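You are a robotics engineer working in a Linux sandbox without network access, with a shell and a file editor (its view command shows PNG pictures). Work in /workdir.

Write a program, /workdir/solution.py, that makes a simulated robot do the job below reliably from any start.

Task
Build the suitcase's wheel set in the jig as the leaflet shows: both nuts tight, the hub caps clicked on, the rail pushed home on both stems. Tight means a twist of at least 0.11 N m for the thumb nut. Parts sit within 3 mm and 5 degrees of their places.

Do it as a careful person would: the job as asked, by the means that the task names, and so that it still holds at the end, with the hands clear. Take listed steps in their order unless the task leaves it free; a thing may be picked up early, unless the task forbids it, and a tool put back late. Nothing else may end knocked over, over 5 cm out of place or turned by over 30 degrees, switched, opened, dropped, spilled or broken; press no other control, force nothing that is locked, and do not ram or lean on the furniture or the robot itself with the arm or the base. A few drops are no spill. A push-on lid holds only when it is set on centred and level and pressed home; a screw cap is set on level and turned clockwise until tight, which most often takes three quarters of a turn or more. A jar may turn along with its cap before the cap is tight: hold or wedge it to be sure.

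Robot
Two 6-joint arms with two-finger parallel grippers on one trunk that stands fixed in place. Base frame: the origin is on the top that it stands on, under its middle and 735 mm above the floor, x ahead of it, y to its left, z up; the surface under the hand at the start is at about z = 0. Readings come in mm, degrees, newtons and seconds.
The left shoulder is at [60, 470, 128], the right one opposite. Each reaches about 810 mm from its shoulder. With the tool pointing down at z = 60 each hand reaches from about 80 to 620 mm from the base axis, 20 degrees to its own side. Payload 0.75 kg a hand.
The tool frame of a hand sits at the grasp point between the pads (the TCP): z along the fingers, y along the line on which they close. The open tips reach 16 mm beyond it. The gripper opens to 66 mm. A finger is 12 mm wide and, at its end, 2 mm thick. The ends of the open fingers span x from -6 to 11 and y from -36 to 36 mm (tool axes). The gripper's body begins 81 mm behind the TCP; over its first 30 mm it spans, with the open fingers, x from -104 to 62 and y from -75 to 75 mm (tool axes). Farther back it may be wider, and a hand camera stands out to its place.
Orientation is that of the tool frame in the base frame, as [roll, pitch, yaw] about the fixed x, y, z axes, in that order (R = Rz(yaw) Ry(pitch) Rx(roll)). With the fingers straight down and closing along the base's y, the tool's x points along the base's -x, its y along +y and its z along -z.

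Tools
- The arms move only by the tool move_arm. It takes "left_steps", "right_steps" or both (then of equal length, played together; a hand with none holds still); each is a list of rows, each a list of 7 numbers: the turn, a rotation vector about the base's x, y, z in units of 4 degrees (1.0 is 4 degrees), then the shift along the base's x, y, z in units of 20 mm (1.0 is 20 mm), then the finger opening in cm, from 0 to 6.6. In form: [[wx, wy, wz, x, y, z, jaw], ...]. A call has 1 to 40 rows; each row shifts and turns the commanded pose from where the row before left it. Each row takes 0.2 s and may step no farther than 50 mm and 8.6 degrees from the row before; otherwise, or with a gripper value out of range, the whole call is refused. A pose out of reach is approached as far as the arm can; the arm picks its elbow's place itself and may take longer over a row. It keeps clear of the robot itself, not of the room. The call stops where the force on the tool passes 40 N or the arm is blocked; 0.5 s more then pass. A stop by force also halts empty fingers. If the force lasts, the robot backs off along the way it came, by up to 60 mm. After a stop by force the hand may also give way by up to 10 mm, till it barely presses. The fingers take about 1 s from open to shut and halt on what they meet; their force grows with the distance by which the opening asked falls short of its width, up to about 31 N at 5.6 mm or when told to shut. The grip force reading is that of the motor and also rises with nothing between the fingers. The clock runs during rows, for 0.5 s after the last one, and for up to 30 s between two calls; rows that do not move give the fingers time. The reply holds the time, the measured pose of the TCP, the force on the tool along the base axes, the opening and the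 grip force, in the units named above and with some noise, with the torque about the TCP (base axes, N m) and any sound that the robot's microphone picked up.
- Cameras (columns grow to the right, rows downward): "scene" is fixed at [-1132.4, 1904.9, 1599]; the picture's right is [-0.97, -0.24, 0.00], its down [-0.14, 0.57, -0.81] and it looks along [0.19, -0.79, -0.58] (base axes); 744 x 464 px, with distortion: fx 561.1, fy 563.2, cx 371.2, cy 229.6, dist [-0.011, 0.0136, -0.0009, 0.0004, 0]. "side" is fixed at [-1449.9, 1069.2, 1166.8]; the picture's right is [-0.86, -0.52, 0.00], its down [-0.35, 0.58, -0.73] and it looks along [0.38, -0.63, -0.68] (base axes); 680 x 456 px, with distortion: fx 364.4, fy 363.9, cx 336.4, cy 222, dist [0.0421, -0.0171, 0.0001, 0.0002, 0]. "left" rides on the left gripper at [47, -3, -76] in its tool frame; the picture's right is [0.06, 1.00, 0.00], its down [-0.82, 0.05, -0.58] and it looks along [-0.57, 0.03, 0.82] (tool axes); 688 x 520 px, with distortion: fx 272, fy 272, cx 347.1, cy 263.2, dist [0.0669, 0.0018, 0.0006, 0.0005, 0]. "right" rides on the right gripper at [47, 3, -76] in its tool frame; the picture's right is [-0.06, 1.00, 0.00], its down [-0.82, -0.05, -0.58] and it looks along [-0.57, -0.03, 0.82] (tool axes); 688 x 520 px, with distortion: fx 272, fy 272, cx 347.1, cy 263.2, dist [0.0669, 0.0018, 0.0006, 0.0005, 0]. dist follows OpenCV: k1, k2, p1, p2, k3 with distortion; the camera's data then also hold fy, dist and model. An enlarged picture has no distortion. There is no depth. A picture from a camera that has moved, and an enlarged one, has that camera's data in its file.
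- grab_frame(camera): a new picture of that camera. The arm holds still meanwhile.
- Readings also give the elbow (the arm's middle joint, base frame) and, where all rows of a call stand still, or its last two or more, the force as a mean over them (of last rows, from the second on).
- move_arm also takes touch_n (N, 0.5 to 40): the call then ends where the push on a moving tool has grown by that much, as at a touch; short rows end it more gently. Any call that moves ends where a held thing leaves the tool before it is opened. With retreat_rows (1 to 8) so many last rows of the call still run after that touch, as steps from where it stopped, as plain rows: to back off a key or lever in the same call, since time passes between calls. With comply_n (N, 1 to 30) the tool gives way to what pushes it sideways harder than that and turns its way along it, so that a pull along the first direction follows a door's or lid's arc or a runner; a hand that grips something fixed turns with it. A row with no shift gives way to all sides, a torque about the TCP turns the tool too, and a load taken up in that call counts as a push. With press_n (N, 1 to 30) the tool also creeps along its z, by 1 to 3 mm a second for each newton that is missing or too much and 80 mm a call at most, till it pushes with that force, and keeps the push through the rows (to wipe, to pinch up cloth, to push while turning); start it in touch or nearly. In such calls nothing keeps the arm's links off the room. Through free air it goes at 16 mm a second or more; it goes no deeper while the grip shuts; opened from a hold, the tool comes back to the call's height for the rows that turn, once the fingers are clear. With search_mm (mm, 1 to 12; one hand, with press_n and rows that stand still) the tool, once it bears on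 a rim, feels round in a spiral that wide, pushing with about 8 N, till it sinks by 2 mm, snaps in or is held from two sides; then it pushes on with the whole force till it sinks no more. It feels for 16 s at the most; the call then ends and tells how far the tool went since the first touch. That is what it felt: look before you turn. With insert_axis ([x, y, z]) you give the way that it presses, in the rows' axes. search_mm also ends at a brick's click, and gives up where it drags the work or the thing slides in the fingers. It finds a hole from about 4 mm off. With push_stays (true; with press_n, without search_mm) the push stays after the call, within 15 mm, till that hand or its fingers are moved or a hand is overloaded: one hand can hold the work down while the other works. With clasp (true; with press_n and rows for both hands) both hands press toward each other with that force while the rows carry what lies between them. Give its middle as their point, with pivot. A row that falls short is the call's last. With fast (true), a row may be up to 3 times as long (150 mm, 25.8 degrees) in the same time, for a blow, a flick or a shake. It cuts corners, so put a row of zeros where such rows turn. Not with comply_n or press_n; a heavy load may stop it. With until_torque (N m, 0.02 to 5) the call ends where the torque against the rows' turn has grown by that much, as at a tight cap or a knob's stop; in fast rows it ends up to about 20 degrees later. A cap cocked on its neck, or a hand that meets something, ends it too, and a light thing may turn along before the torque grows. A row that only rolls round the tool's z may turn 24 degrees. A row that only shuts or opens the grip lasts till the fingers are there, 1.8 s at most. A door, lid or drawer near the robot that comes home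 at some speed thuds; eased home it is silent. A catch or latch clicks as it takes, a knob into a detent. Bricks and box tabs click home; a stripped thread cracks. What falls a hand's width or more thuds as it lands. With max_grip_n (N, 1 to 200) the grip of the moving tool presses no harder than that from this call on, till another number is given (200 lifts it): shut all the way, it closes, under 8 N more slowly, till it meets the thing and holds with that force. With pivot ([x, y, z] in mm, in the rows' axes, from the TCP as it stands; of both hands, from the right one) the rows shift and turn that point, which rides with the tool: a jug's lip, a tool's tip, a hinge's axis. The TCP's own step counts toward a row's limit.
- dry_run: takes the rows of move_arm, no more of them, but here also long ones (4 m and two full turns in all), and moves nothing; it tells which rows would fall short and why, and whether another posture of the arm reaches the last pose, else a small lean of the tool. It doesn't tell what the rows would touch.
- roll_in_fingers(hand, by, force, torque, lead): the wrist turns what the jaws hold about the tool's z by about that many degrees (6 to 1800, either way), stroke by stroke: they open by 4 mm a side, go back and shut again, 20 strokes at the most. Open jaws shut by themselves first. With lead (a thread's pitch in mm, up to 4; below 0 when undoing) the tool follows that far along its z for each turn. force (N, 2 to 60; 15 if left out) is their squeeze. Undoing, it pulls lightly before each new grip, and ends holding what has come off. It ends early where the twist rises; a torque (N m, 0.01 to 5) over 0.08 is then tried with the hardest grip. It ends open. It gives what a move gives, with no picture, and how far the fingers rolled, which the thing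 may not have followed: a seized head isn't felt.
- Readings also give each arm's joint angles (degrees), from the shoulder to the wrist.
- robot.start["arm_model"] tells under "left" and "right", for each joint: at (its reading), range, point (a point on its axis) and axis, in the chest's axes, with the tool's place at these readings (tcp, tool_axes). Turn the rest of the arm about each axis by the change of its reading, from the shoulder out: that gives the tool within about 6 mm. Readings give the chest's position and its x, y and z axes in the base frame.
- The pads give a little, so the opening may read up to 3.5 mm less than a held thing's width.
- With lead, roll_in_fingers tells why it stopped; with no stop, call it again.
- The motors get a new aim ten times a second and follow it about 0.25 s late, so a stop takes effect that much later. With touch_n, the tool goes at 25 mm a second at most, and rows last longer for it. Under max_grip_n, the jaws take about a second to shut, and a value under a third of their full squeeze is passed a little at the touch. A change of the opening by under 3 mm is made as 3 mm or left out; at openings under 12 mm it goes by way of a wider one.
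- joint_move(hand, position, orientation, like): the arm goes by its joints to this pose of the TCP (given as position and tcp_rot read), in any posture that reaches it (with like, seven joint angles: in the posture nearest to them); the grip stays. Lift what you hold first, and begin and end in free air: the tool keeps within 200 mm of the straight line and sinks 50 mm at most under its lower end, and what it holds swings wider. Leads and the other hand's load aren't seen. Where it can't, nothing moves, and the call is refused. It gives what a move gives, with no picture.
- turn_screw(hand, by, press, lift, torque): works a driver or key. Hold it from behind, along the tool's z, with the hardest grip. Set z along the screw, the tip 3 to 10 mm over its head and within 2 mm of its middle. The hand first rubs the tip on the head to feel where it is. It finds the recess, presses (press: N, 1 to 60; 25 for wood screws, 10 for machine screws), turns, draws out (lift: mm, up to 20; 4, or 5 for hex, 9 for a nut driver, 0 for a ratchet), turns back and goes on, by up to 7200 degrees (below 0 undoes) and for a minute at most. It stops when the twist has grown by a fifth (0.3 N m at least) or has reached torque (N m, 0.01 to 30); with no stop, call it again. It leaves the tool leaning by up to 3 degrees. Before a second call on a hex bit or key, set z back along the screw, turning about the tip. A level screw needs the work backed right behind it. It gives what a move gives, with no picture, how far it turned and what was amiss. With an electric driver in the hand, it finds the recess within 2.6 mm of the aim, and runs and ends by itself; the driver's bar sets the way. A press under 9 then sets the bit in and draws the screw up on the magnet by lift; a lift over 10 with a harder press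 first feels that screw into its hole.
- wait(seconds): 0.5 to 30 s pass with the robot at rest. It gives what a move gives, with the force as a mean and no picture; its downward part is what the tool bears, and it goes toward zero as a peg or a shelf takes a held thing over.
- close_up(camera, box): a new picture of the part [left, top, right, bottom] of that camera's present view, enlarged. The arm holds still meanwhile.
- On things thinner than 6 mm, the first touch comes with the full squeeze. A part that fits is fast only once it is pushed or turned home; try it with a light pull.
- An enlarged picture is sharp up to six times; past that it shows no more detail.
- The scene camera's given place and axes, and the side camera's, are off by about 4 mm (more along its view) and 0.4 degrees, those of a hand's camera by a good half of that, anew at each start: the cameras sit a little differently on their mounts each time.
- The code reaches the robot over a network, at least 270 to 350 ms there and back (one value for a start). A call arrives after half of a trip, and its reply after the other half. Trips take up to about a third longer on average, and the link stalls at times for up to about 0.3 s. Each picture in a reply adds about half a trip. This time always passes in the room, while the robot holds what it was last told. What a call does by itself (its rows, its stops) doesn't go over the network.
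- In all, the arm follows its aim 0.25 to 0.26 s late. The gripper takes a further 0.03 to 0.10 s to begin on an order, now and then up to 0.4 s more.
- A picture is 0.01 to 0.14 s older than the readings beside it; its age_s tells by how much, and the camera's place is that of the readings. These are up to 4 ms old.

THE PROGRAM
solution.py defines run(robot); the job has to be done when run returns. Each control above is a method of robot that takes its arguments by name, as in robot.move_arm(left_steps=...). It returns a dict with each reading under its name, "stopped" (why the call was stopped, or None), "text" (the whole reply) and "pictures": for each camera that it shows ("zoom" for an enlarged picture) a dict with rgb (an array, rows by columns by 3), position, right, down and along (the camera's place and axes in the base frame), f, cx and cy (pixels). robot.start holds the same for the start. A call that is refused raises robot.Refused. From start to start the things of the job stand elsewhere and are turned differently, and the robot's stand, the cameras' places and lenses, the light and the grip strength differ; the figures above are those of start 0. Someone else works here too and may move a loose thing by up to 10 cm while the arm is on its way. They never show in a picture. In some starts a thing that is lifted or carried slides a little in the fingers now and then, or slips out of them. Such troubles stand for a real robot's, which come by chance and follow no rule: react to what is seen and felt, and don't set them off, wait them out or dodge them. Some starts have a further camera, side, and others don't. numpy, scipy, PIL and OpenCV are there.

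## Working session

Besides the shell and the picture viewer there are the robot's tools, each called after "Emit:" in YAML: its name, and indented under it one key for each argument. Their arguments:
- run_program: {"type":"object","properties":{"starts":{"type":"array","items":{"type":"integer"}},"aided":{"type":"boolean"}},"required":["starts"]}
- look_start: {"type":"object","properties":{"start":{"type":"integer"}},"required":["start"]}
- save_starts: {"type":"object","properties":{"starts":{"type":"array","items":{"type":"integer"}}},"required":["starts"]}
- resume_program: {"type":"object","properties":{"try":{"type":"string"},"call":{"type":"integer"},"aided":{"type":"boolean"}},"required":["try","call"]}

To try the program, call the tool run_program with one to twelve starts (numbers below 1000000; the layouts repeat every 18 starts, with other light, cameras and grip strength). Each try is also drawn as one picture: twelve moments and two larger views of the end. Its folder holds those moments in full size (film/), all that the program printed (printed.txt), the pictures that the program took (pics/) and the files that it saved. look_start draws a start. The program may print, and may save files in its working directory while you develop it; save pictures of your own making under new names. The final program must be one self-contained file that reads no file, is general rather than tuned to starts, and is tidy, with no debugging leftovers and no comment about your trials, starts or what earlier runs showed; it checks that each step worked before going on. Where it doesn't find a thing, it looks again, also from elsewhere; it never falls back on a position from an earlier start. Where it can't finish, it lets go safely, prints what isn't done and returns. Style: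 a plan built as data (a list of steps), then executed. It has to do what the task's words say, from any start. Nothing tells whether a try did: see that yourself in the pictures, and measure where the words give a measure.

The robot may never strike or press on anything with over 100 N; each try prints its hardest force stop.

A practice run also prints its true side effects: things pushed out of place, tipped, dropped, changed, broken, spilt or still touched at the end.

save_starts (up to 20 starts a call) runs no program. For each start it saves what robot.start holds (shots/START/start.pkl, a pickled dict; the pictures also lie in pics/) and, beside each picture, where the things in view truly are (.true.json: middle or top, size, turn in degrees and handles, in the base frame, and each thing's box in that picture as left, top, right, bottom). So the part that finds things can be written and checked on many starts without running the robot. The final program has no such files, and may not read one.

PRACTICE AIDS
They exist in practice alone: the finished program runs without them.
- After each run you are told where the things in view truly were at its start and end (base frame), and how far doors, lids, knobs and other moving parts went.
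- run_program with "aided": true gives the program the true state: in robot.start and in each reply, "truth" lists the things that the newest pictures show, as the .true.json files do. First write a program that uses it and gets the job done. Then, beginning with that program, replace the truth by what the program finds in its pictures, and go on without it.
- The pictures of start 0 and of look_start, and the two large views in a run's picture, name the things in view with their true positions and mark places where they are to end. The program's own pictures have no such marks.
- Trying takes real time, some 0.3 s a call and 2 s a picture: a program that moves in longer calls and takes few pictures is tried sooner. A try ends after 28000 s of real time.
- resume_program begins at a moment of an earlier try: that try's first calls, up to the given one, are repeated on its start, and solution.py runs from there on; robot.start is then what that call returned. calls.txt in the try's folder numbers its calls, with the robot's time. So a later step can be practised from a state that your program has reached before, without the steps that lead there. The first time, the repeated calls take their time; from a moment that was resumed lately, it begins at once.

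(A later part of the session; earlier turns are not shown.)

```bash
cd /workdir && cat m/c_arm.py
```

```text
# ---------------------------------------------------------------- the arms

CAMERA_PLACES = {"left": np.array([47.0, -2.8, -75.8]), "right": np.array([47.0, 2.8, -75.8])}
CAMERA_AXES = {side: Rotation.from_euler("xyz", [-35.1, 0, turn], degrees=True).as_matrix()
               for side, turn in (("left", 86.56), ("right", 93.44))}
FULL_OPENING = 66.0
SHOULDER_STIFFNESS, ELBOW_STIFFNESS, ELBOW_FRICTION = 3000.0, 5000.0, 3000.0  # N mm a degree, and N mm


class Setback(Exception):
    """Something went wrong that another try may put right."""


class Impasse(Exception):
    """The job cannot go on."""


class Arm:
    """One soft arm, driven in true poses.

    A joint truly stands at its reading plus a constant offset, and trails its command by a lag
    that depends on the way it last turned. Every command is sent ahead by that lag.
    """

    def __init__(self, robot, side):
        self.robot, self.side = robot, side
        self.errors = np.zeros(13)  # six joint offsets, the camera's shift and tilt on its mount, the arm's tilt
        self.mount = CAMERA_PLACES[side]
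        self.skew = (np.zeros(3), np.eye(3))  # how the pictures' data differ from the readings
        self.lags = {1: np.array([0.15, -0.25, 0.1, 0.2, 0.3, 0.1]),
                     -1: np.array([-0.15, -2.15, -1.0, -0.2, -0.25, -0.2])}
        self.cast = np.zeros(2)
        self.opening, self.hold, self.snapped = FULL_OPENING, None, False
        self.read(robot.start)
        self.forget()

    def read(self, reply):
        self.reply = reply
        axes = Rotation.from_euler("xyz", reply[self.side + "_tcp_rot"], degrees=True).as_matrix()
        self.reading = (np.array(reply[self.side + "_position"], float), axes)
        self.joints = inverse(self.side, *self.reading)
        self.gap = reply[self.side + "_finger_gap"]
        self.snapped |= "heard: snap" in reply.get("text", "")

    def tool_at(self, joints, errors=None):
        """The true place and axes of the tool at these readings."""
        errors = self.errors if errors is None else errors
        point, axes = forward(self.side, joints + errors[:6])
        tilt, shoulder = rotation([*errors[11:], 0]), SHOULDERS[self.side]
        return shoulder + (point - shoulder) @ tilt.T, tilt @ axes

    def pose_at(self, joints):
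        return pose_of(*self.tool_at(joints), joints[0] - joints[5])

    @property
    def pose(self):
        return self.pose_at(self.joints)

    def joints_for(self, pose):
        tilt, shoulder = rotation([*self.errors[11:], 0]), SHOULDERS[self.side]
        return inverse(self.side, shoulder + (pose[:3] - shoulder) @ tilt, tilt.T @ axes_of(pose)) - self.errors[:6]

    def reaches(self, pose, elbow=24):
        q = self.joints_for(pose)
        within = np.all(q > JOINT_LIMITS[0]) and np.all(q < JOINT_LIMITS[1])
        return bool(within and q[2] > elbow and abs(q[0] - pose[3]) < JOINT_LIMITS[1, 5])

    def bearing_to(self, point):
        return heading(np.asarray(point)[:2] - SHOULDERS[self.side][:2])

    def lag(self, joints, ways):
        """The lag of joints that turn these ways; the shoulder sags the more the farther it reaches."""
        reach = apart(forward(self.side, joints)[0], SHOULDERS[self.side])
        return np.where(ways > 0, self.lags[1], self.lags[-1]) - [0, 0.0025 * (reach - 400), 0, 0, 0, 0]

    def rows(self, commands, longest=49.0, widest=8.5):
        """Rows that lead from the present command through these."""
        rows, (point, axes) = [], forward(self.side, self.sent)
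        for command in commands:
            new_point, new_axes = forward(self.side, command)
            shift = new_point - point
            turn = Rotation.from_matrix(new_axes @ axes.T).as_rotvec(degrees=True)
            n = int(max(np.linalg.norm(shift) / longest, np.linalg.norm(turn) / widest)) + 1
            rows += [[*(turn / n / 4).tolist(), *(shift / n / 20).tolist(), self.opening / 10]] * n
            point, axes = new_point, new_axes
        return rows

    def send(self, commands, **options):
        """Play joint commands."""
        rows = self.rows(np.array(commands) + self.push)
        for first in range(0, len(rows), 40):
            self.read(self.robot.move_arm(**{self.side + "_steps": rows[first:first + 40]}, **options))
            if self.reply["stopped"] or "out of reach" in self.reply["text"]:
                self.forget()
                if "until_torque" in options and "torque" in str(self.reply["stopped"]):
                    return
                raise Setback(f"the {self.side} arm stopped short: {self.reply['stopped'] or 'out of reach'}")
        self.command, self.sent = commands[-1].copy(), commands[-1] + self.push
        self.played += len(rows)

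    def forget(self):
        """The command is no longer known: take it to be the reading until the next restart."""
        self.command, self.sent, self.goal = self.joints.copy(), self.joints.copy(), self.pose
        self.ways, self.push, self.played = np.zeros(6), np.zeros(6), np.inf

    def restart(self, pose):
        """Go to a nearby pose in free air by an absolute command, which undoes the drift of the rows played."""
        goal = self.joints_for(pose)
        ways = np.where(goal > self.joints, 1, -1)
        command = goal + self.lag(goal, ways)
        point, axes = forward(self.side, command)
        try:
            self.read(self.robot.joint_move(
                hand=self.side, position=point.tolist(), like=list(self.reply[self.side + "_joint angles"]),
                orientation=Rotation.from_matrix(axes).as_euler("xyz", degrees=True).tolist()))
        except self.robot.Refused:
            return
        self.command, self.sent, self.goal = command, command, pose
        self.ways, self.push, self.played = ways, np.zeros(6), 0

    def move(self, *poses, step=40.0, onward=False, rest=0, **options):
        """Follow straight lines, from where the hand is or, to keep up a push, onward from its last goal."""
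        path, self.push = [self.goal if onward else self.pose], np.zeros(6)
        for pose in poses:
            change = pose - path[-1]
            n = int(max(np.linalg.norm(change[:3]) / step, np.linalg.norm(change[3:]) / min(8, step))) + 1
            path += [path[-1] + change * k / n for k in range(1, n + 1)]
        path.insert(-1, 0.25 * path[-2] + 0.75 * path[-1])
        expected, commands = self.joints_for(path[0]), [self.command]
        for pose in path[1:]:
            goal = self.joints_for(pose)
            turning = abs(goal - expected) > 0.1
            ways = np.where(turning, np.sign(goal - expected), self.ways)
            if np.any((ways != self.ways)[1:3]):
                commands.append(np.where(ways != self.ways, expected + 0.8 * self.lag(goal, ways), commands[-1]))
            commands.append(np.where(turning, goal + self.lag(goal, ways), commands[-1]))
            expected, self.ways = np.where(turning, goal, expected), ways
        self.goal = path[-1]
        self.send(commands[1:] + commands[-1:] * rest, **options)

    def glide(self, *poses, step=40.0):
        """Move through free air, and learn from it how far the shoulder and the elbow trail just here."""
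        self.move(*poses, step=step, rest=1)
        misses = np.clip(self.command - self.joints - self.lag(self.joints, self.ways), -0.8, 0.8) * abs(self.ways)
        for way, lag in self.lags.items():
            lag[1:3] += (np.where(self.ways == way, 0.5, 0.25) * misses)[1:3]

    def permits(self, *poses):
        """Whether the robot's own body leaves room for these poses."""
        path = [a + (b - a) * k / 3 for a, b in zip((self.pose, *poses), poses) for k in (1, 2, 3)]
        rows = self.rows([self.joints_for(pose) for pose in path], 500, 120)
        return "short by" not in self.robot.dry_run(**{self.side + "_steps": rows})["text"]

    def back_off(self):
        """If the robot's own body has held the arm up, move a little away from it."""
        if "would meet" in self.reply.get("text", ""):
            poses = (self.pose + make_pose(20 * unit(heading(self.pose) + turn) + [0, 0, 15]) for turn in (0, 45, -45, 90, -90))
            self.send([self.joints_for(next((pose for pose in poses if self.permits(pose)), self.pose))])
            self.forget()

    def relax(self):
        """Stop pushing: put every command in the middle of its joint's play."""
        self.ways, self.push, self.goal = np.zeros(6), np.zeros(6), self.pose
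        self.send([self.joints + (self.lag(self.joints, np.ones(6)) + self.lag(self.joints, -np.ones(6))) / 2])

    def press(self, force=0.0, dip=0.0):
        """Bear down with about this force, or dip by this much if nothing is in the way.

        Only the shoulder and the elbow are wound up, so a blocked hand stays upright and in its place.
        """
        reach = apart(self.pose, SHOULDERS[self.side])
        overhang = reach - UPPER_ARM * np.sin(np.radians(self.joints[1] + ELBOW_OFFSET))
        push = np.array([0, force * reach / SHOULDER_STIFFNESS + np.degrees(dip / reach),
                         max(force * overhang - ELBOW_FRICTION, 0) / ELBOW_STIFFNESS, 0, 0, 0])
        change, self.push = push - self.push, push
        self.send([self.command - change * share for share in (0.75, 0.5, 0.25, 0, 0, 0)])

    def bear_down(self, force):
        """Press with this force, and keep it up while the work gives."""
        start = self.pose[2]
        for share in (0.5, 1, 1):
            self.press(share * force, dip=start - self.pose[2])

    def stir(self, radius, laps=3):
        """Swing the tool's tip out and back in a spiral, with the wrist."""
        phases = np.linspace(0, 1, 12 * laps + 1)
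        swing = np.degrees(radius / HAND) * np.sin(np.pi * phases) ** 0.5
        turns = np.zeros((len(phases), 6))
        turns[:, 3], turns[:, 4] = swing * np.cos(2 * np.pi * laps * phases), swing * np.sin(2 * np.pi * laps * phases)
        self.send(self.command + turns)

    def twist(self, angle, pace=3.0, **options):
        """Roll the tool clockwise, by so much a row."""
        rolls = np.linspace(0, angle, int(abs(angle) / pace) + 2)[1:]
        self.goal, self.ways[5] = self.goal - [0, 0, 0, angle, 0, 0], np.sign(angle)
        self.send([self.command + roll * np.eye(6)[5] for roll in rolls], **options)

    def carried(self, point, joints=None):
        """Where a point of the tool frame is."""
        tcp, axes = self.tool_at(self.joints if joints is None else joints)
        return tcp + axes @ point

    def approach(self, pose, point, lift, within=0.5):
        """Set a point of the tool down where it is in this pose.

        The hand stops a little short, the wrist, which has the finest steps, takes aim,
        and the shoulder alone lowers it the rest of the way.
        """
        target, raised = pose[:3] + axes_of(pose) @ point, self.joints_for(pose)
        raised[1] -= np.degrees(lift / apart(pose, SHOULDERS[self.side]))
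        self.glide(self.pose_at(raised), step=10)
        for attempt in range(8):
            here = self.carried(point)
            rates = np.column_stack([self.carried(point, self.joints + 0.1 * np.eye(6)[j]) - here for j in (1, 3, 4)]) * 10
            turns = np.linalg.solve(rates, target - here)
            astray = abs(turns) * np.linalg.norm(rates, axis=0) > within + 0.03 * attempt
            if attempt == 7 or not astray[1:].any():
                break
            command = self.command.copy()
            for j, turn in zip(np.array([3, 4])[astray[1:]], turns[1:][astray[1:]]):
                way = self.ways[j] = np.sign(turn)
                command[j] = way * max(way * (self.joints[j] + turn + self.lags[way][j]), way * command[j] + 0.15)
            self.send([command] * 2)
        reached, command = self.joints.copy(), self.command.copy()
        reached[1] += turns[0]
        command[1], self.ways[1] = (reached + self.lag(reached, np.ones(6)))[1], 1
        self.goal = self.pose_at(reached)
        self.send([self.command + (command - self.command) * k / 3 for k in (1, 2, 3)])

    def grip(self, opening, **options):
        self.opening = min(opening, FULL_OPENING)
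        self.send([self.command] * 2, **options)
        return self.gap

    def release(self, opening):
        """Ease the grip before opening, so that nothing springs away."""
        self.relax()
        for squeeze in (8, 2):
            self.grip(0, max_grip_n=squeeze)
        self.grip(opening, max_grip_n=200)

    def cameras(self, joints, errors):
        """The true place and axes of the hand's camera."""
        point, axes = self.tool_at(joints, errors)
        return point + axes @ (self.mount + errors[6:9]), axes @ rotation([*errors[9:11], 0]) @ CAMERA_AXES[self.side]

    def joints_in(self, picture):
        """The joint readings at the moment of a picture, from the camera's data."""
        u, _, v = np.linalg.svd(camera_axes(picture))
        axes = self.skew[1].T @ u @ v @ CAMERA_AXES[self.side].T
        return inverse(self.side, picture["position"] - self.skew[0] - axes @ self.mount, axes)

    def view_of(self, picture):
        return View(picture, self.cast, *self.cameras(self.joints_in(picture), self.errors))

    def picture(self):
        return self.robot.grab_frame(camera=self.side)["pictures"][self.side]

    def look(self, picture=None):
        picture = picture or self.picture()
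        self.joints = self.joints_in(picture)
        return self.view_of(picture)

    def look_closely(self, point, radius):
        """An enlarged view of a level circle."""
        whole = View(self.robot.start["pictures"][self.side], self.cast, *self.cameras(self.joints, self.errors))
        pixels = whole.project(point + radius * unit(np.arange(0, 360, 30)))
        size = np.array(whole.rgb.shape[1::-1]) - 2
        half = size / 2 * np.clip(np.max(np.ptp(pixels, axis=0) / size), 0.17, 1)
        middle = np.clip((pixels.min(0) + pixels.max(0)) / 2, half, size - half)
        box = np.concatenate([middle - half, middle + half]).round().astype(int).tolist()
        return self.look(self.robot.close_up(camera=self.side, box=box)["pictures"]["zoom"])

    def calibrate(self, shots):
        """Find the errors that make the landmarks in all (reading, picture) pairs fall together."""
        pictures = [picture for _, picture in shots]
        self.cast = colour_cast(pictures)
        turns = [camera_axes(p) @ (axes @ CAMERA_AXES[self.side]).T for (_, axes), p in shots]
        shifts = least_squares(lambda s: np.ravel([point + s[:3] + axes @ s[3:] - p["position"] for (point, axes), p in shots]),
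                               np.append(np.zeros(3), self.mount), loss="soft_l1", f_scale=0.2).x
        self.mount, self.skew = shifts[3:], (shifts[:3], Rotation.from_matrix(turns).mean().as_matrix())
        joints = np.array([self.joints_in(p) for p in pictures])
        doubt = np.array([1, 1, 1, 3, 3, 3, 3, 3, 3, 0.25, 0.25, 0.6, 0.6])
        for gates in ((45, 30, 20, 12, 6), (6, 3, 2)):
            marks = []
            for shot, picture in enumerate(pictures):
                plan = Plan.below(self.view_of(picture))
                marks += [(shot, k, fit.centre[2], *(fit.centre - plan.view.place) @ plan.view.axes)
                          for k, kind in enumerate(LANDMARKS) for fit in detect(plan, kind)]
            shot, kind, z, *rays = np.array(marks).reshape(-1, 6).T
            shot, rays = shot.astype(int), np.transpose(rays)
            ranges = np.linalg.norm(rays, axis=1)

            def landmarks(errors):
                places, axes = self.cameras(joints, errors)
                ways = np.einsum("nij,nj->ni", axes[shot], rays)
                return (places[shot] + ways * ((z - places[shot, 2]) / ways[:, 2])[:, None])[:, :2]

            def misfit(errors):
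                points = landmarks(errors)
                return np.concatenate([((points[i] - points[j]) * weights).ravel(), 0.1 * errors / doubt])

            for gate in gates:
                points = landmarks(self.errors)
                close = (apart(points[:, None], points[None]) < gate) & (kind[:, None] == kind)
                i, j = np.nonzero(np.triu(close, 1))
                weights = (300 / np.hypot(ranges[i], ranges[j]) / np.sqrt(close.sum(1)[i]))[:, None]
                self.errors = least_squares(misfit, self.errors, loss="soft_l1", f_scale=gate / 20).x
        paired = np.union1d(i, j)
        return kind[paired], landmarks(self.errors)[paired], np.median(abs(misfit(self.errors)))


def camera_axes(picture):
    return np.column_stack([picture[key] for key in ("right", "down", "along")])
```

```bash
cd /workdir && cat m/d_world.py && cat t_pr.py && cat mk.py
```

```text
# ---------------------------------------------------------------- the bench

BOARD_TOP, BOARD_HALF = 18.0, np.array([80.0, 125.0])
SCREW_PLACES = np.array([[x, y, 0.0] for x in (-71, 71) for y in (-116, 116)])
POCKET_PLACES = np.array([[40.4, -68.7, 0.0], [40.4, 81.3, 0.0]])
MAP_LOW, MAP_HIGH = np.array([-140.0, -700.0]), np.array([780.0, 420.0])


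@dataclass(eq=False)
class Thing:
    kind: Kind
    foot: np.ndarray  # the middle of its underside; of a leg, that of its eye
    yaw: float = 0.0
    bearing: "Thing" = None  # of a wheel, the bearing that was put in it
    missed: tuple = ()  # grasps that failed on it
    upset: bool = False  # whether it may have fallen over

    def discs(self):
        """Middles and radii of circles that cover it from above."""
        local = np.array(self.kind.discs if len(self.kind.discs) else [(0, 0, self.kind.width / 2)], float)
        return self.foot + (local * [1, 1, 0]) @ about(2, self.yaw).T, local[:, 2]


def in_work_area(point):
    return -40 < point[0] < 680 and -600 < point[1] < 300


def gather(fits, radius):
    """Fits from many views in groups that lie together, the largest group first."""
    groups = []
    for fit in fits:
        group = next((g for g in groups if apart(g[0].centre, fit.centre) < radius), None)
        groups.append([fit]) if group is None else group.append(fit)
    return sorted(groups, key=lambda group: -sum(fit.share for fit in group))


def find_jig(screws):
    """The board's middle and turn, from the four screws in its corners."""
    groups = gather(screws, 4)
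    points = np.array([np.median([fit.centre for fit in group], 0) for group in groups]).reshape(-1, 3)
    best = (0, None, None)
    for first in points[:12]:
        for second in points[:12]:
            for a, b in ((0, 1), (2, 3), (0, 3), (1, 2)):
                yaw = wrap(heading(second - first) - heading(SCREW_PLACES[b] - SCREW_PLACES[a]))
                corners = first + (SCREW_PLACES - SCREW_PLACES[a]) @ about(2, yaw).T
                corner, group = np.nonzero(apart(corners[:, None], points[None]) < 4)
                votes = sum(len(groups[g]) for g in group)
                if abs(yaw) < 45 and len(set(corner)) >= 3 and votes > best[0]:
                    best = (votes, corner, group)
    if not best[0]:
        return None
    local, seen = SCREW_PLACES[best[1]], points[best[2]]
    a, b = local - local.mean(0), seen - seen.mean(0)
    yaw = np.degrees(np.arctan2(np.cross(a, b)[:, 2].sum(), np.sum(a * b)))
    return seen.mean(0) - about(2, yaw) @ local.mean(0), yaw


class Bench:
    """Where the jig, the loose parts and all other things are."""

    def __init__(self, plans):
        self.things, fits = [], {kind: [] for kind in PARTS}
        seen, table, wood = np.zeros((3, *(MAP_HIGH - MAP_LOW).astype(int)), np.float32)
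        for plan in plans:
            for kind in PARTS:
                fits[kind] += detect(plan, kind)
            move = np.float32([[1, 0, plan.corner[1] - MAP_LOW[1]], [0, 1, plan.corner[0] - MAP_LOW[0]]])
            for total, layer in ((seen, plan.seen.astype(np.float32)), (table, plan.colours["table"]), (wood, plan.colours["wood"])):
                total += cv2.warpAffine(layer, move, total.shape[::-1], flags=cv2.INTER_NEAREST)
        for kind, wanted in PARTS.items():
            groups = [g for g in gather(fits[kind], 45 if kind is RAIL else 10) if self.vacant(g[0].centre)]
            for group in groups[:wanted]:
                yaws = [group[0].yaw + wrap(fit.yaw - group[0].yaw, 180) for fit in group]
                foot = np.median([fit.centre for fit in group], 0) - [0, 0, kind.face]
                self.things.append(Thing(kind, foot, np.median(yaws)))
        self.things.sort(key=lambda thing: apart(thing.foot, SHOULDERS["right"]))
        loose = np.zeros(seen.shape, np.uint8)
        for thing in self.things:
            for middle, radius in zip(*thing.discs()):
                cv2.circle(loose, (middle[:2] - MAP_LOW)[::-1].astype(int).tolist(), int(radius + 5 + 0.4 * thing.kind.height), 1, -1)
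        wooden = ndimage.binary_fill_holes(ndimage.binary_opening(wood > 0.5 * seen, np.ones((17, 17))))
        other = (table + wood <= 0.55 * seen) & (loose == 0) & ~ndimage.binary_dilation(wooden, iterations=5)
        self.cover = cv2.blur((table < 0.5 * seen).astype(np.float32), (121, 121))  # high on large things, such as the leaflet
        self.wood, self.other = self.distances(wooden), self.distances(ndimage.binary_opening(other, np.ones((3, 3))))

    def put(self, thing):
        """List a thing as the next of its kind to be used."""
        self.things = [thing] + self.others(thing)

    def others(self, thing, beyond=-1.0):
        return [t for t in self.things if t is not thing and apart(t.foot, thing.foot) > beyond]

    def strike(self, thing):
        self.things = self.others(thing)

    def vacant(self, point):
        """Whether a point lies in the work area and under no listed part."""
        return in_work_area(point) and all(apart(point, t.foot) > 15 for t in self.things)

    @staticmethod
    def distances(mask):
        """The distance to the mask, below zero within it."""
        outside, inside = (cv2.distanceTransform(m.astype(np.uint8), cv2.DIST_L2, 5) for m in (~mask, mask))
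        return outside - inside

    @staticmethod
    def read(layer, points):
        cells = np.clip(points[..., :2] - MAP_LOW, 0, np.array(layer.shape) - 1).astype(int)
        return layer[cells[..., 0], cells[..., 1]]

    def room(self, points, besides=None):
        """The level distance from each point to the nearest thing that reaches up to it."""
        wood, other, z = self.read(self.wood, points), self.read(self.other, points), points[..., 2]
        room = np.minimum(other + 0.3 * z, np.where(z < BOARD_TOP + 2, wood, np.inf))
        for thing in self.others(besides, 8) if besides else self.things:
            middles, radii = thing.discs()
            gap = (apart(points[..., None, :], middles) - radii).min(-1)
            room = np.minimum(room, np.where(z < thing.foot[2] + thing.kind.height + 4, gap, np.inf))
        return room


# ---------------------------------------------------------------- choosing grasps

FINGERTIP = 16.0  # how far the tips reach beyond the TCP
TIP = np.array([0, 0, FINGERTIP])
BODY = np.array([[-104, 25, -81], [-104, -25, -81], [-104, 0, -81], [-60, 30, -81], [-60, -30, -81], [62, 35, -81], [62, -35, -81],
                 [62, 0, -81], [20, 75, -81], [20, -75, -81], [-20, 75, -81], [-20, -75, -81],
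                 [55, 30, -130], [55, -30, -130], [50, 0, -165], [50, 0, -200]], float)
CRAMPED = 180.0  # a wrist nearer than this to its shoulder is in the way of its own arm
TRAVEL, HOVER = 145.0, 70.0  # the TCP's height on its way, and its rise over a grasp to look


def hand_points(opening):
    """Points on the outside of the fingers and the gripper's body, in the tool frame."""
    fingers = [[x, side * (opening / 2 + 2 + 0.42 * up), FINGERTIP - up]
               for up in (0, 10, 22, 38, 58) for side in (-1, 1) for x in (-6 - 0.12 * up, 2, 10 + 0.12 * up)]
    return np.vstack([fingers, BODY])


def opening_for(kind):
    return min(kind.width + 16, FULL_OPENING)


def grasp_pose(thing, yaw, tilt=0.0, toward=0.0):
    """The pose that takes the thing between the fingertips, with the tool leaning toward a heading."""
    pose = make_pose(thing.foot, yaw, tilt * unit(toward - 90)[:2])
    axes = axes_of(pose)
    corners = np.array([[x, y * thing.kind.width / 2, FINGERTIP] for x in (-6, 6) for y in (-1, 1)])
    pose[:2] -= (axes @ [0, 0, FINGERTIP - 5])[:2]
    pose[2] += thing.kind.tips - (corners @ axes.T)[:, 2].min()
    return pose


def hover_over(pose):
    """Where the hand looks from before it goes down to this pose."""
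    return pose + [*(-HOVER * axes_of(pose)[:, 2]), 0, 0, 0]


def wrist_of(pose):
    return pose[:3] - HAND * axes_of(pose)[:, 2]


def folding(arm, pose):
    """What it costs that the arm has to fold up tightly for this pose."""
    return max(CRAMPED - apart(wrist_of(pose), SHOULDERS[arm.side]), 0) / 20


def body_distance(arm, pose):
    """How far the hand and the wrist stay from the trunk and from their shoulder."""
    return min(apart(point, body) for point in (pose, wrist_of(pose)) for body in (TRUNK, SHOULDERS[arm.side]))


def crowding(bench, thing, pose):
    """What it costs that other things stand close to the hand."""
    tight = np.maximum(7 - bench.room(pose[:3] + hand_points(opening_for(thing.kind)) @ axes_of(pose).T, thing), 0)
    return 0.3 * np.linalg.norm(tight[:-len(BODY)]) + 0.15 * np.linalg.norm(tight[-len(BODY):])


def tipping_poses(thing, start):
    """From the grasp of a fallen thing: the poses that swing it round in the air, put it down and draw back."""
    (before, after), leans, toward = thing.kind.tipping.heights, thing.kind.tipping.leans, thing.kind.tipping.toward
    pivot, poses = (thing.foot + [0, 0, before] - start[:3]) @ axes_of(start), []
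    aloft = [(lean, max(before, after) + 14, 0) for lean in np.linspace(*leans, 7)]
    for lean, height, back in aloft + [(leans[1], after, 0), (leans[1], after, 30)]:
        poses.append(make_pose(thing.foot + [0, 0, height], start[3], lean * unit(start[3] + toward - 90)[:2]))
        poses[-1][:3] -= axes_of(poses[-1]) @ (pivot + [0, 0, back])
    return poses


def tipping_grasp(bench, arm, thing):
    """(cost, yaw, tilt, toward) of the grasp from which a fallen thing is tipped."""
    bearing, tipping = arm.bearing_to(thing.foot), thing.kind.tipping
    yaw = bearing + wrap(thing.yaw + thing.kind.skew - bearing)
    grasp = (yaw, tipping.leans[0], yaw + tipping.toward)
    start = grasp_pose(thing, *grasp)
    poses = [hover_over(start), start, *tipping_poses(thing, start)]
    _, _, elbow, _, wrist, _ = np.transpose([arm.joints_for(pose) for pose in poses])
    leeway = min(*elbow - 32, *wrist - 16, *120 - wrist, *(body_distance(arm, pose) / 2 - 100 for pose in poses))
    if leeway < 0 or not all(map(arm.reaches, poses)):
        return (np.inf, *grasp)
    return (4 * max(crowding(bench, thing, pose) for pose in poses) + max(10 - leeway, 0) / 3, *grasp)


def grasps(bench, arm, thing, to_work):
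    """(cost, yaw, tilt, toward) of the grasps that the arm reaches; one that only ferries the thing may lean."""
    kind, bearing, found = thing.kind, arm.bearing_to(thing.foot), []
    if to_work and kind.tipping:
        return [tipping_grasp(bench, arm, thing)]
    if kind.skew:
        yaws = [(thing.yaw + kind.skew * share + half, 0.75 * abs(share - 1)) for share in (1, 0.33, 1.47) for half in (0, 180)]
    elif kind.period:
        yaws = [(thing.yaw, 0), (thing.yaw + 180, 0)]
    else:
        yaws = [(bearing + turn, 0) for turn in range(-160, 161, 10)]
    inward = 180 * (apart(thing.foot, SHOULDERS[arm.side]) < CRAMPED)
    for yaw, cost in yaws:
        yaw = bearing + wrap(yaw - bearing)
        ahead = bearing + wrap(yaw - bearing, 180)
        headings = np.array([ahead, (ahead + bearing) / 2, bearing] if kind.skew else [ahead]) + inward
        for tilt, toward in [(0, 0)] + [(t, h) for t in (8, 14, 20, 27, 34) for h in headings if not to_work]:
            pose = grasp_pose(thing, yaw, tilt, toward)
            sideways = tilt * abs(np.sin(np.radians(toward - yaw)))
            if sideways < 24 and arm.reaches(pose, 32) and arm.reaches(hover_over(pose), 28):
                repeats = sum(abs(yaw - old[0]) < 25 and tilt == old[1] for old in thing.missed)
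                ease = ((yaw - bearing) / 130) ** 2 + 0.04 * tilt + 0.2 * sideways
                found.append((cost + crowding(bench, thing, pose) + folding(arm, pose) + repeats + ease, yaw, tilt, toward))
    return found


from off import *
import glob
run = 'runs/062_start217'; m = files(run)
cast = S.colour_cast([load(f) for f in sorted(glob.glob(f'{run}/pics/0[0-9][0-9]_right.png'))[1:22]])
def V(c):
    p = load(m[c]); return S.View(p, cast, p['position'], S.camera_axes(p))
v = V(643); ray = v.axes @ np.append((np.array([344, 260]) - v.middle) / v.f, 1); g = v.place + ray * (12 - v.place[2]) / ray[2]
hub = v.fit(S.WHEEL.outline, S.WHEEL.colour, g, 0, 4.0); print(hub)
for rise in (0, 4, 8, 10): print(rise, v.fit(S.BEARING.outline, S.BEARING.colour, hub.centre + [0, 0, 1 + rise], 0, 2.0))
for c in [k for k in m if 645 < k < 800 and 'right' in m[k]]:
    v = V(c); plan = S.Plan.below(v)
    print(c, [(f.centre[:2].round().tolist(), round(float(f.share), 2)) for f in S.detect(plan, S.ON_RIM[S.BEARING], 0) if S.apart(f.centre, (176, 27)) < 250], [f.centre[:2].round().tolist() for f in S.detect(plan, S.BEARING, 0)])
import sys, re
s=''.join(open(f'm/{f}.py').read() for f in ('a_kin','b_vis','c_arm','d_world','e_job','f_build'))
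if 'final' in sys.argv:
    s=s.replace('    def note(self, *words):\n        pass\n\n','')
    s=re.sub(r'(?m)^ +self\.note\(.*\)\n','',s)
    assert 'note(' not in s
else:
    cfg={k:(int(v) if v.isdigit() else v) for k,v in (a.split('=') for a in sys.argv[1:])}
    s+=open('m/z_dev.py').read().replace('@CFG@',repr(cfg))
    if 'exp' in cfg: s+='\n'+open(cfg['exp']).read()
open('solution.py','w').write(s); compile(s,'solution.py','exec')
```

```bash
cd /workdir && cat m/b_vis.py && cat m/a_kin.py | head -110
```

```text
# ---------------------------------------------------------------- seeing

TABLE_TINT = np.array([-0.22, -0.17])  # log(red / green) and log(blue / green) of the table in white light
FINGER_SHADE = np.array([[0, 228], [272, 184], [278, 240], [170, 519], [0, 519]])  # an open finger, with a margin
RED, BRASS, BLUE, PALE, STEEL, GREY = (1, -1, 0), (1, 0, -1), (0, -1, 1), (0.3, 0.2, 0.5), (-0.6, 0, 1), None


def colour_ratios(rgb):
    smooth = cv2.GaussianBlur(rgb, (0, 0), 0.8) + 3
    return np.log(smooth[..., 0] / smooth[..., 1]), np.log(smooth[..., 2] / smooth[..., 1]), smooth[..., 1]


def colour_cast(pictures):
    """A camera's cast, from the green table that fills the top of its pictures."""
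    a, b, light = colour_ratios(np.vstack([p["rgb"][:200:2, ::2] for p in pictures]).astype(np.float32))
    lit = light > 50
    table = lit & (a + b > -1.0) & (a < np.percentile(a[lit], 15) + 0.08) & (b < 0.1)
    return np.array([np.median(a[table]), np.median(b[table])]) - TABLE_TINT


class View:
    """A picture without its colour cast, and the place and axes of the camera that took it."""

    def __init__(self, picture, cast, place, axes):
        self.rgb = picture["rgb"] * np.exp([-cast[0], 0, -cast[1]]).astype(np.float32)
        self.f, self.middle = picture["f"], np.array([picture["cx"], picture["cy"]])
        self.distortion = np.array(picture.get("dist", np.zeros(5)), float)
        self.place, self.axes = place, axes

    def project(self, points):
        local = (np.asarray(points, float) - self.place) @ self.axes
        x, y = np.moveaxis(local[..., :2] / np.maximum(local[..., 2:], 1e-3), -1, 0)
        k1, k2, p1, p2 = self.distortion[:4]
        r2 = x * x + y * y
        k = 1 + k1 * r2 + k2 * r2 * r2
        bent = [x * k + 2 * p1 * x * y + p2 * (r2 + 2 * x * x), y * k + p1 * (r2 + 2 * y * y) + 2 * p2 * x * y]
        return np.clip(np.stack(bent, -1) * self.f + self.middle, -1e4, 1e4)

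    def contains(self, pixels, margin=2):
        return np.all((pixels > margin) & (pixels < np.array(self.rgb.shape[1::-1]) - 1 - margin), -1)

    def slide(self, point, z):
        """The point at height z that lies behind this one in the picture."""
        ray = np.asarray(point, float) - self.place
        return self.place + ray * (z - self.place[2]) / ray[..., 2:]

    def sample(self, image, points):
        pixels = self.project(points).astype(np.float32)
        return cv2.remap(image, pixels, None, cv2.INTER_LINEAR, borderMode=cv2.BORDER_CONSTANT)

    def fit(self, outline, colour, guess, yaw=0.0, span=2.0):
        """Lay an outline on the edges where a colour fades outward; None if too little of it shows."""
        if colour is GREY:
            a, b, _ = colour_ratios(self.rgb)
            image = -100 * np.minimum(abs(a) + abs(b), 0.4)
        else:
            image = self.rgb @ np.array(colour, np.float32)
        centre, growth = np.array(guess, float), 0.0
        pixel = max(np.linalg.norm(centre - self.place) / self.f, 0.12)
        for reach in (span, min(span, 1 + 2 * pixel), min(span, 0.4 + 2 * pixel)):
            turn = about(2, yaw)
            arms, normals = outline.points @ turn.T, outline.normals @ turn.T
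            points = centre + arms + growth * normals
            points[np.sum((self.place - points) * normals, 1) > 0, 2] -= outline.depth
            steps = np.linspace(-1, 1, 61) * (reach + 2 * pixel)
            lines = points[:, None] + normals[:, None] * steps[:, None]
            seen = self.contains(self.project(lines)).all(1)
            if seen.sum() < 0.4 * len(seen):
                return None
            pace = steps[1] - steps[0]
            slope = -ndimage.gaussian_filter1d(self.sample(image, lines), max(0.7 * pixel / pace, 0.8), order=1, mode="nearest")
            peak = np.where(abs(steps) <= reach, slope, -np.inf).argmax(1).clip(1, 59)
            before, top, after = (slope[np.arange(len(peak)), peak + k] for k in (-1, 0, 1))
            shifts = steps[peak] + pace * np.clip(0.5 * (before - after) / np.minimum(before - 2 * top + after, -1e-6), -1, 1)
            trust = seen * np.clip(top / max(np.percentile(top[seen], 60), 1e-6), 0, 1) ** 2
            system = np.column_stack([normals[:, :2], np.radians(np.cross(arms, normals)[:, 2]), np.ones(len(arms))])
            weights = trust
            for scale in (reach, reach / 2, 2 * pixel, pixel, 0.6 * pixel, 0.6 * pixel):
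                normal = system.T @ (system * weights[:, None]) + np.diag([1e-3, 1e-3, 1e-5, 0.5])
                change = np.linalg.solve(normal, system.T @ (weights * shifts) - [0, 0, 0, 0.5 * growth])
                misses = shifts - system @ change
                weights = trust / (1 + (misses / scale) ** 2) ** 2
            centre[:2] += change[:2]
            yaw, growth = yaw + change[2], growth + change[3]
        share = np.mean((abs(misses) < 0.15 + 0.6 * pixel) & (trust > 0.1))
        return Fit(centre, yaw, growth, share, np.median(top[seen]) / pace * pixel)

    def bore(self, radius, guess, span):
        """The middle of a level circle along which the colour changes in any way; None if there is none."""
        middle, ways = np.array(guess, float), unit(np.arange(0, 360, 7.5))
        image = np.log(cv2.GaussianBlur(self.rgb, (0, 0), max(0.12 * self.f / np.linalg.norm(middle - self.place), 0.7)) + 12)
        for pitch, n in ((0.4, int(span / 0.4)), (0.1, 4)):
            grid = middle + pitch * np.moveaxis(np.mgrid[-n:n + 1, -n:n + 1, :1], 0, -1).reshape(-1, 1, 3)
            inside, outside = (self.sample(image, grid + (radius + offset) * ways) for offset in (-0.35, 0.35))
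            scores = np.tanh(np.linalg.norm(outside - inside, axis=-1) / 0.15).mean(1)
            middle = grid[scores.argmax(), 0]
        return middle if scores.max() > 0.8 else None


@dataclass
class Fit:
    centre: np.ndarray
    yaw: float
    growth: float  # how much wider than its outline the thing looks
    share: float  # how much of the outline lies on edges
    contrast: float


@dataclass
class Outline:
    points: np.ndarray
    normals: np.ndarray
    depth: float = 0.0  # where the side has the top's colour, the near edge lies this much lower


def circle(radius, depth=0.0):
    normals = unit(np.arange(48) * 7.5)
    return Outline(radius * normals, normals, depth)


def polyline(*edges, depth=0.0, pitch=2.5):
    """An outline of straight edges ((x0, y0), (x1, y1)), each running anticlockwise."""
    points, normals = [], []
    for start, end in np.array(edges, float):
        length = np.linalg.norm(end - start)
        n = max(int(length / pitch), 2)
        points += [[*(start + (end - start) * (k + 0.5) / n), 0] for k in range(n)]
        normals += [[(end - start)[1] / length, (start - end)[0] / length, 0]] * n
    return Outline(np.array(points), np.array(normals), depth)


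class Plan:
    """A view laid flat at one height, one cell to the millimetre, with the cells sorted by colour."""

    def __init__(self, view, low, high, z):
        self.view, self.corner = view, np.array([*np.floor(low), z])
        rows, columns = (np.ceil(high) - np.floor(low)).astype(int)
        cells = np.moveaxis(np.mgrid[:rows, :columns, :1], 0, -1)[:, :, 0] + self.corner
        pixels = view.project(cells).astype(np.float32)
        clear = np.ones(view.rgb.shape[:2], np.float32)
        cv2.fillPoly(clear, [FINGER_SHADE, FINGER_SHADE * [-1, 1] + [694, 0]], 0)
        clear, a, b, light = (cv2.remap(layer, pixels, None, cv2.INTER_LINEAR) for layer in (clear, *colour_ratios(view.rgb)))
        self.seen = (clear > 0.99) & (apart(cells, view.place) < 1.3 * (view.place[2] - z))
        table = (a < -0.1) & (b < -0.03) & (a + b < -0.24)
        grey = ~table & (abs(a) < 0.16) & (b > -0.3) & (b < 0.17)
        colours = {"table": table, "grey": grey, "black": grey & (light < 0.62 * ndimage.maximum_filter(light, 19)),
                   "red": (a > 0.38) & (b > -0.35), "brass": (a > 0.12) & (b < -0.95),
                   "blue": (b >= 0.17) & (a < 0.15), "wood": (a > -0.03) & (b < -0.22)}
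        colours["off table"], colours["off wood"] = ~table, ~colours["wood"]
        self.colours = {name: (mask & self.seen).astype(np.float32) for name, mask in colours.items()}

    @classmethod
    def below(cls, view, z=10.0):
        """A plan of all that the view shows from steeply above."""
        rays = np.array([[x, y, 1.0] for x in (-1.2, 0, 1.2) for y in (-0.9, -0.3, 0.3)]) @ view.axes.T
        drop = np.maximum(-rays[:, 2], np.hypot(*rays[:, :2].T) / 1.3)
        corners = view.place[:2] + rays[:, :2] * ((view.place[2] - z) / drop)[:, None]
        return cls(view, corners.min(0), corners.max(0), z)

    @classmethod
    def around(cls, view, middle, half, z=10.0):
        return cls(view, np.asarray(middle[:2]) - half, np.asarray(middle[:2]) + half, z)

    def match(self, bands, least):
        """Points round which each band (colour, inner and outer radius, wanted or not) looks as it should."""
        score = np.ones(self.seen.shape, np.float32)
        for colour, inner, outer, wanted in bands:
            radii = np.hypot(*np.mgrid[-int(outer):int(outer) + 1, -int(outer):int(outer) + 1])
            band = ((radii >= inner) & (radii <= outer)).astype(np.float32)
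            hits, seen = (cv2.filter2D(layer, -1, band / band.sum(), borderType=cv2.BORDER_CONSTANT)
                          for layer in (self.colours[colour], self.seen.astype(np.float32)))
            share = np.clip(hits / np.maximum(seen, 0.1), 0, 1)
            score *= (share if wanted else (1 - share) ** 2) * (seen > (0.85 if wanted else 0.6))
        labels, count = ndimage.label(score > least)
        return [self.corner + [*cell, 0] for cell in ndimage.center_of_mass(score, labels, range(1, count + 1))]

    def patches(self, colour, least, most):
        """The cells of every patch of this colour whose area lies in this range."""
        labels, _ = ndimage.label(self.colours[colour])
        for label, box in enumerate(ndimage.find_objects(labels), 1):
            cells = np.argwhere(labels[box][..., None] == label)
            if least < len(cells) < most:
                yield cells + [box[0].start, box[1].start, 0] + self.corner

    def silhouette(self, kind, colour, point, level):
        """The place near a point, and the turn, at which a kind's solids best cover a patch of this colour."""
        window, blue = (cv2.getRectSubPix(layer + np.float32(0.5) * ~self.seen, (181, 181), (point - self.corner)[1::-1].tolist())
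                        for layer in (self.colours[colour], self.colours["blue"]))
        foot, fits = at_height(self.view.slide(point, level + kind.face), level), []
        for yaw in np.arange(0, max(kind.period, 180), 5.0):
            pieces = np.zeros((len(kind.solids), 141, 141), np.uint8)
            for piece, solid in zip(pieces, kind.solids):
                corners = self.view.slide(foot + solid @ about(2, yaw).T, point[2]) - point + 70
                cv2.fillConvexPoly(piece, cv2.convexHull(np.int32(16 * corners[:, 1::-1])), 1, shift=4)
            shape = pieces.max(0)
            rim, stem = cv2.dilate(shape, np.ones((9, 9))) - shape, shape - pieces[0]
            scores = cv2.matchTemplate(window, np.float32(shape / shape.sum() - rim / rim.sum()), cv2.TM_CCORR)
            if kind.proper is LEG:  # its two ends differ in colour alone
                scores -= 0.3 * cv2.matchTemplate(blue, np.float32(stem / (stem.sum() + 1)), cv2.TM_CCORR)
            best = point + [*np.subtract(np.unravel_index(scores.argmax(), scores.shape), 20), 0]
            fits.append(Fit(self.view.slide(best, level + kind.face), yaw, 0.0, scores.max(), 0.0))
        return max(fits, key=lambda fit: fit.share)


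@dataclass
class Tipping:
    """How a fallen part is tipped into its next posture."""
    result: "Kind"
    heights: tuple  # of the point that it is turned about, before and after
    leans: tuple = (-40.0, 50.0)  # of the tool, before and after; within these the gripper's body clears the table
    toward: float = 0.0  # the heading of the lean, from the tool's own


@dataclass(eq=False)
class Kind:
    """What a kind of part looks like, and how it is held."""
    name: str
    outline: Outline
    colour: tuple  # weights of red, green and blue whose sum falls at the outline
    face: float  # height of the outline over the part's foot
    bands: tuple = ()
    width: float = 0.0  # between the fingers
    tips: float = 0.0  # height of the fingertips over the part's foot
    height: float = 0.0
    foot: float = 0.0  # height of the foot where the part is laid out
    bloom: float = 0.0  # how much wider its shine makes it look
    period: float = 0.0  # the turn after which it looks the same, if it is not round
    skew: float = 0.0  # how far the fingers stand askew on it
    discs: tuple = ()  # (x, y, radius) of circles that cover it from above, if the one between the fingers does not
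    solids: tuple = ()  # its convex pieces, if it shows no level face
    tipping: Tipping = None  # only if it has fallen over

    @property
    def proper(self):
        return self.tipping.result.proper if self.tipping else self

    def fits(self, gap):
        """Whether fingers this far apart hold such a part."""
        return -5 < gap - self.width < 2


LEG_EDGES = (((-49, -24.6), (-30.3, -24.6)), ((-30.3, -24.6), (-7.5, -11.1)), ((-5.3, 10.4), (-30, 0.7)), ((-30, 0.7), (-49, 0.7)))
LEG_BOSS, LEG_BORE = unit(np.arange(-105, 100, 12.0)), 4.3
LEG_DISCS = np.array([(0, 0, 12), (-18, -6, 13), (-39, -12, 16), (-58, -12, 6), (-71, -12, 6)])
LEG_MIDDLE, LEG_SLANT = np.array([-21.0, -6.6, 0.0]), 19.0  # the centre and the long axis of its blue body


def leg_outline(side=1):
    edges = polyline(*LEG_EDGES)
    flip = [1, side, 1]
    return Outline(np.vstack([edges.points, 11.8 * LEG_BOSS]) * flip, np.vstack([edges.normals, LEG_BOSS]) * flip, 13.0)


RAIL_OUTLINE = polyline(((-97, -11), (97, -11)), ((97, 11), (-97, 11)), depth=43, pitch=8)
RAIL_ENDS = polyline(((100, -8), (100, 8)), ((-100, 8), (-100, -8)), pitch=1.5)
RAIL_OUTLINE = Outline(np.vstack([RAIL_OUTLINE.points, RAIL_ENDS.points]), np.vstack([RAIL_OUTLINE.normals, RAIL_ENDS.normals]), 43.0)

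AXLE = Kind("axle", circle(13.4), GREY, 8.0, (("grey", 6, 11.5, True), ("grey", 16.5, 19.5, False)), 8.0, 9.0, 62.0,
            bloom=0.75, discs=((0, 0, 13),))
WHEEL = Kind("wheel", circle(18.5), PALE, 12.0, (("black", 20.5, 24, True), ("grey", 13.5, 17, True), ("black", 13.5, 17, False)), 52.0, 3.0, 12.0)
BEARING = Kind("bearing", circle(9.35), RED, 13.0, (("red", 7, 9, True), ("red", 13, 16, False)), 22.0, 6.5, 13.0)
LEG = Kind("leg", leg_outline(), BLUE, 13.0, (), 23.5, 2.0, 13.0, period=360, skew=15, discs=LEG_DISCS)
WASHER = Kind("washer", circle(15.4), PALE, 4.0, (("grey", 7.5, 14, True), ("grey", 19, 22, False)), 31.0, -1.0, 4.0, 18.0)
NUT = Kind("nut", circle(12.5), BRASS, 9.0, (("brass", 6.5, 11, True), ("brass", 18, 21, False)), 26.0, 2.0, 9.0)
CAP = Kind("cap", circle(15.8, 9.0), BLUE, 12.5, (("blue", 0, 14, True), ("blue", 23, 27, False)), 32.0, 3.0, 12.5)
RAIL = Kind("rail", RAIL_OUTLINE, GREY, 43.0, (), 22.0, 22.0, 43.0, period=180, discs=[(x, 0, 12) for x in range(-90, 91, 10)])
SCREW = Kind("screw", circle(4.0), STEEL, 18.0, (("wood", 0, 2.5, False), ("wood", 5.7, 7.3, True)))
STACK = Kind("castor", circle(26.0), GREY, 0.0, (), 54.0, 0.0, 76.0)
PARTS = {WHEEL: 4, BEARING: 4, NUT: 2, LEG: 2, CAP: 2, WASHER: 2, AXLE: 2, RAIL: 1}  # the most distinct first
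LANDMARKS = (WHEEL, BEARING, WASHER, NUT, SCREW)


def cylinder(radius, *centres):
    """Points on upright circles that face along x, round these centres (x, z)."""
    ring = radius * unit(np.arange(0, 360, 22.5))[:, ::-1]
    return np.vstack([ring + [x, 0, z] for x, z in centres])


def on_rim(kind):
    radius, half = kind.width / 2, kind.height / 2
    period = 90 if kind is BEARING else 180  # its flanks mirror the table, and what is left looks square
    return Kind(f"{kind.name} on its rim", None, None, radius, (), kind.width, radius - 8, kind.width, period=period,
                solids=(cylinder(radius, (-half, radius), (half, radius)),), tipping=Tipping(kind, (radius, 10.0)))


def upturned(kind):
    return replace(kind, name=f"upturned {kind.name}", tips=0.5, tipping=Tipping(ON_RIM[kind], (kind.height / 2, kind.width / 2)))


ON_RIM = {kind: on_rim(kind) for kind in (WHEEL, BEARING, WASHER, NUT, CAP)}
UPTURNED = {kind: upturned(kind) for kind in (NUT, CAP)}
LYING_AXLE = Kind("lying axle", None, None, 9.0, (), 8.0, 1.5, 26.0, period=360, discs=[(x, 0, 13) for x in (-24, -8, 8, 24)],
                  solids=(cylinder(7.5, (-29.5, 14.3), (-23.5, 13.3)), cylinder(13.2, (-24, 13.2), (-21, 13.2)), cylinder(4, (-22, 13), (31, 4))),
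                  tipping=Tipping(AXLE, (9.0, 30.0), (-42.0, 56.0)))
EDGED_LEG = Kind("leg on its edge", None, None, 15.0, (), 13.0, 10.0, 36.0, period=360, discs=[(x, 0, 9) for x in range(-48, 37, 12)],
                 solids=(cylinder(6.5, (-24, 7), (-24, 20), (36, 12), (36, 26)), cylinder(5.5, (-51, 13), (-24, 13))),
                 tipping=Tipping(LEG, (0.0, 5.0), (0.0, 42.0), -90.0))
UPTURNED_LEG = replace(LEG, name="upturned leg", outline=leg_outline(-1), tips=0.5, skew=-15, discs=LEG_DISCS * [1, -1, 1],
                       tipping=Tipping(LEG, (6.5, 70.0), (-40.0, 78.0)))
FALLEN = (*ON_RIM.values(), LYING_AXLE, UPTURNED_LEG, EDGED_LEG)  # the postures that can be told by sight


def guesses(plan, kind, level):
    """Rough places and turns at which a part of this kind may lie."""
    if kind.proper is LEG:
        side = 1 if kind is LEG else -1
        for cells in plan.patches("blue", 800, 2600):
            middle = plan.view.slide(cells.mean(0), level + 7)
            along = heading(np.linalg.eigh(np.cov(cells[:, :2].T))[1][:, 1]) - side * LEG_SLANT
            for yaw in (along, along + 180):
                yield middle - about(2, yaw) @ (LEG_MIDDLE * [1, side, 1]), yaw
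    elif kind is RAIL:
        grey = cv2.resize(plan.colours["grey"], None, fx=0.25, fy=0.25, interpolation=cv2.INTER_AREA)
        offsets, best = np.moveaxis(np.mgrid[-32:33, -32:33], 0, -1) * 4.0, (0.0,)
        for yaw in range(0, 180, 4):
            along, across = np.moveaxis(abs(offsets @ about(2, yaw)[:2, :2]), -1, 0)
            body, ends = (along < 98) & (across < 10), (along > 108) & (along < 128) & (across < 10)
            flanks = (along < 98) & (across > 14) & (across < 45)
            pattern = body / body.sum() - 0.5 * flanks / flanks.sum() - 0.5 * ends / ends.sum()
            score = cv2.filter2D(grey, -1, pattern.astype(np.float32), borderType=cv2.BORDER_CONSTANT)
            best = max(best, (score.max(), yaw, np.unravel_index(score.argmax(), score.shape)))
        if best[0] > 0.6:
            yield plan.view.slide(plan.corner + [4 * best[2][0] + 1.5, 4 * best[2][1] + 1.5, 0], level + 21), best[1]
    else:
        for point in plan.match(kind.bands, 0.62 if kind.proper is CAP else 0.45):
            yield plan.view.slide(point, level + kind.face - kind.outline.depth / 2), 0.0


def detect(plan, kind, level=None):
    """The fitted outlines of all parts of this kind that a plan shows, standing at this level."""
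    found, level = [], kind.foot if level is None else level
    if kind.solids:
        ground, clear = "off wood" if level else "off table", 14 + kind.height / 2
        spots = plan.match(((ground, 0, 3, True), (ground, clear, clear + 6, False)), 0.33)
        return [fit for fit in (plan.silhouette(kind, ground, spot, level) for spot in spots) if fit.share > 0.58]
    for point, yaw in guesses(plan, kind, level):
        if kind is RAIL:
            return [Fit(np.array([*point[:2], level + RAIL.face]), yaw, 0.0, 1.0, 0.0)]
        span = {LEG: 5.0, SCREW: 1.5}.get(kind.proper, 2.5)
        fit = plan.view.fit(kind.outline, kind.colour, [*point[:2], level + kind.face], yaw, span)
        if fit and fit.share > 0.65 and abs(fit.growth - kind.bloom) < 1.1 and all(apart(fit.centre, f.centre) > 5 for f in found):
            found.append(fit)
    return found


"""Build the suitcase's wheel set in its jig.

Both hands first survey the table and calibrate themselves on the round parts that they see.
The left hand ferries what the right one cannot reach; the right hand does the building.
Lengths are in mm and angles in degrees, in the base frame.
"""
from contextlib import suppress
from dataclasses import dataclass, replace

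import cv2
import numpy as np
from scipy import ndimage
from scipy.optimize import least_squares
from scipy.spatial.transform import Rotation

# ---------------------------------------------------------------- kinematics
# A pose is [x, y, z, yaw, lean about x, lean about y] of the TCP; without lean the tool points down.

SHOULDERS = {"left": np.array([60.0, 470.0, 128.0]), "right": np.array([60.0, -470.0, 128.0])}
TRUNK = np.zeros(3)
UPPER_ARM, FOREARM, HAND, ELBOW_OFFSET = 305.9, 300.0, 199.75, 11.235
JOINT_LIMITS = np.array([[-170, -100, 6, -170, 8, -168], [170, 67, 172, 170, 122, 168]])
DOWN = np.diag([-1.0, 1.0, -1.0])


def about(axis, angle):
    """Rotation matrices about the axis 1 (y) or 2 (z)."""
    c, s = np.cos(np.radians(angle)), np.sin(np.radians(angle))
    i, j = (axis + 1) % 3, (axis + 2) % 3
    matrix = np.zeros(np.shape(angle) + (3, 3))
    matrix[..., axis, axis], matrix[..., i, i], matrix[..., j, j] = 1, c, c
    matrix[..., i, j], matrix[..., j, i] = -s, s
    return matrix


def rotation(vector):
    return Rotation.from_rotvec(vector, degrees=True).as_matrix()


def unit(angle):
    """Level unit vectors at these headings."""
    a = np.radians(angle)
    return np.stack([np.cos(a), np.sin(a), np.zeros_like(a)], -1)


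def heading(vector):
    return np.degrees(np.arctan2(vector[1], vector[0]))


def wrap(angle, period=360):
    return (angle + period / 2) % period - period / 2


def apart(a, b):
    """Level distance between points."""
    return np.linalg.norm(np.asarray(a)[..., :2] - np.asarray(b)[..., :2], axis=-1)


def make_pose(point, yaw=0.0, lean=(0.0, 0.0)):
    return np.array([*point, yaw, *lean], float)


def at_height(pose, z):
    return np.array([*pose[:2], z, *pose[3:]], float)


def axes_of(pose):
    return rotation([pose[4], pose[5], 0]) @ about(2, pose[3]) @ DOWN


def pose_of(point, axes, near_yaw):
    normal = np.cross([0, 0, -1], axes[:, 2])
    lean = normal / max(np.linalg.norm(normal), 1e-9) * np.degrees(np.arccos(np.clip(-axes[2, 2], -1, 1)))
    yaw = heading((rotation(-lean) @ axes @ DOWN)[:, 0])
    return make_pose(point, near_yaw + wrap(yaw - near_yaw), lean[:2])


def forward(side, joints):
    """The TCP's place and axes for one set of joint angles, or for many."""
    q = np.moveaxis(joints, -1, 0)
    waist = about(2, q[0])
    forearm = waist @ about(1, q[1] + q[2])
    axes = forearm @ about(2, q[3]) @ about(1, q[4]) @ about(2, q[5])
    elbow = SHOULDERS[side] + UPPER_ARM * (waist @ about(1, q[1] + ELBOW_OFFSET))[..., 2]
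    return elbow + FOREARM * forearm[..., 2] + HAND * axes[..., 2], axes


def inverse(side, point, axes):
    """Joint angles with the elbow up; out of reach, the arm is stretched toward the point."""
    wrist = point - HAND * axes[:, 2] - SHOULDERS[side]
    span = min(np.linalg.norm(wrist), UPPER_ARM + FOREARM - 0.01)
    slope = np.degrees(np.arctan2(np.hypot(*wrist[:2]), wrist[2]))
    upper = np.degrees(np.arccos((UPPER_ARM**2 + span**2 - FOREARM**2) / (2 * UPPER_ARM * span)))
    lower = np.degrees(np.arccos((FOREARM**2 + span**2 - UPPER_ARM**2) / (2 * FOREARM * span)))
    waist, shoulder = heading(wrist), slope - upper - ELBOW_OFFSET
    m = (about(2, waist) @ about(1, slope + lower)).T @ axes
    return np.array([waist, shoulder, slope + lower - shoulder, heading(m[:, 2]),
                     np.degrees(np.arccos(np.clip(m[2, 2], -1, 1))), heading([-m[2, 0], m[2, 1]])])
```

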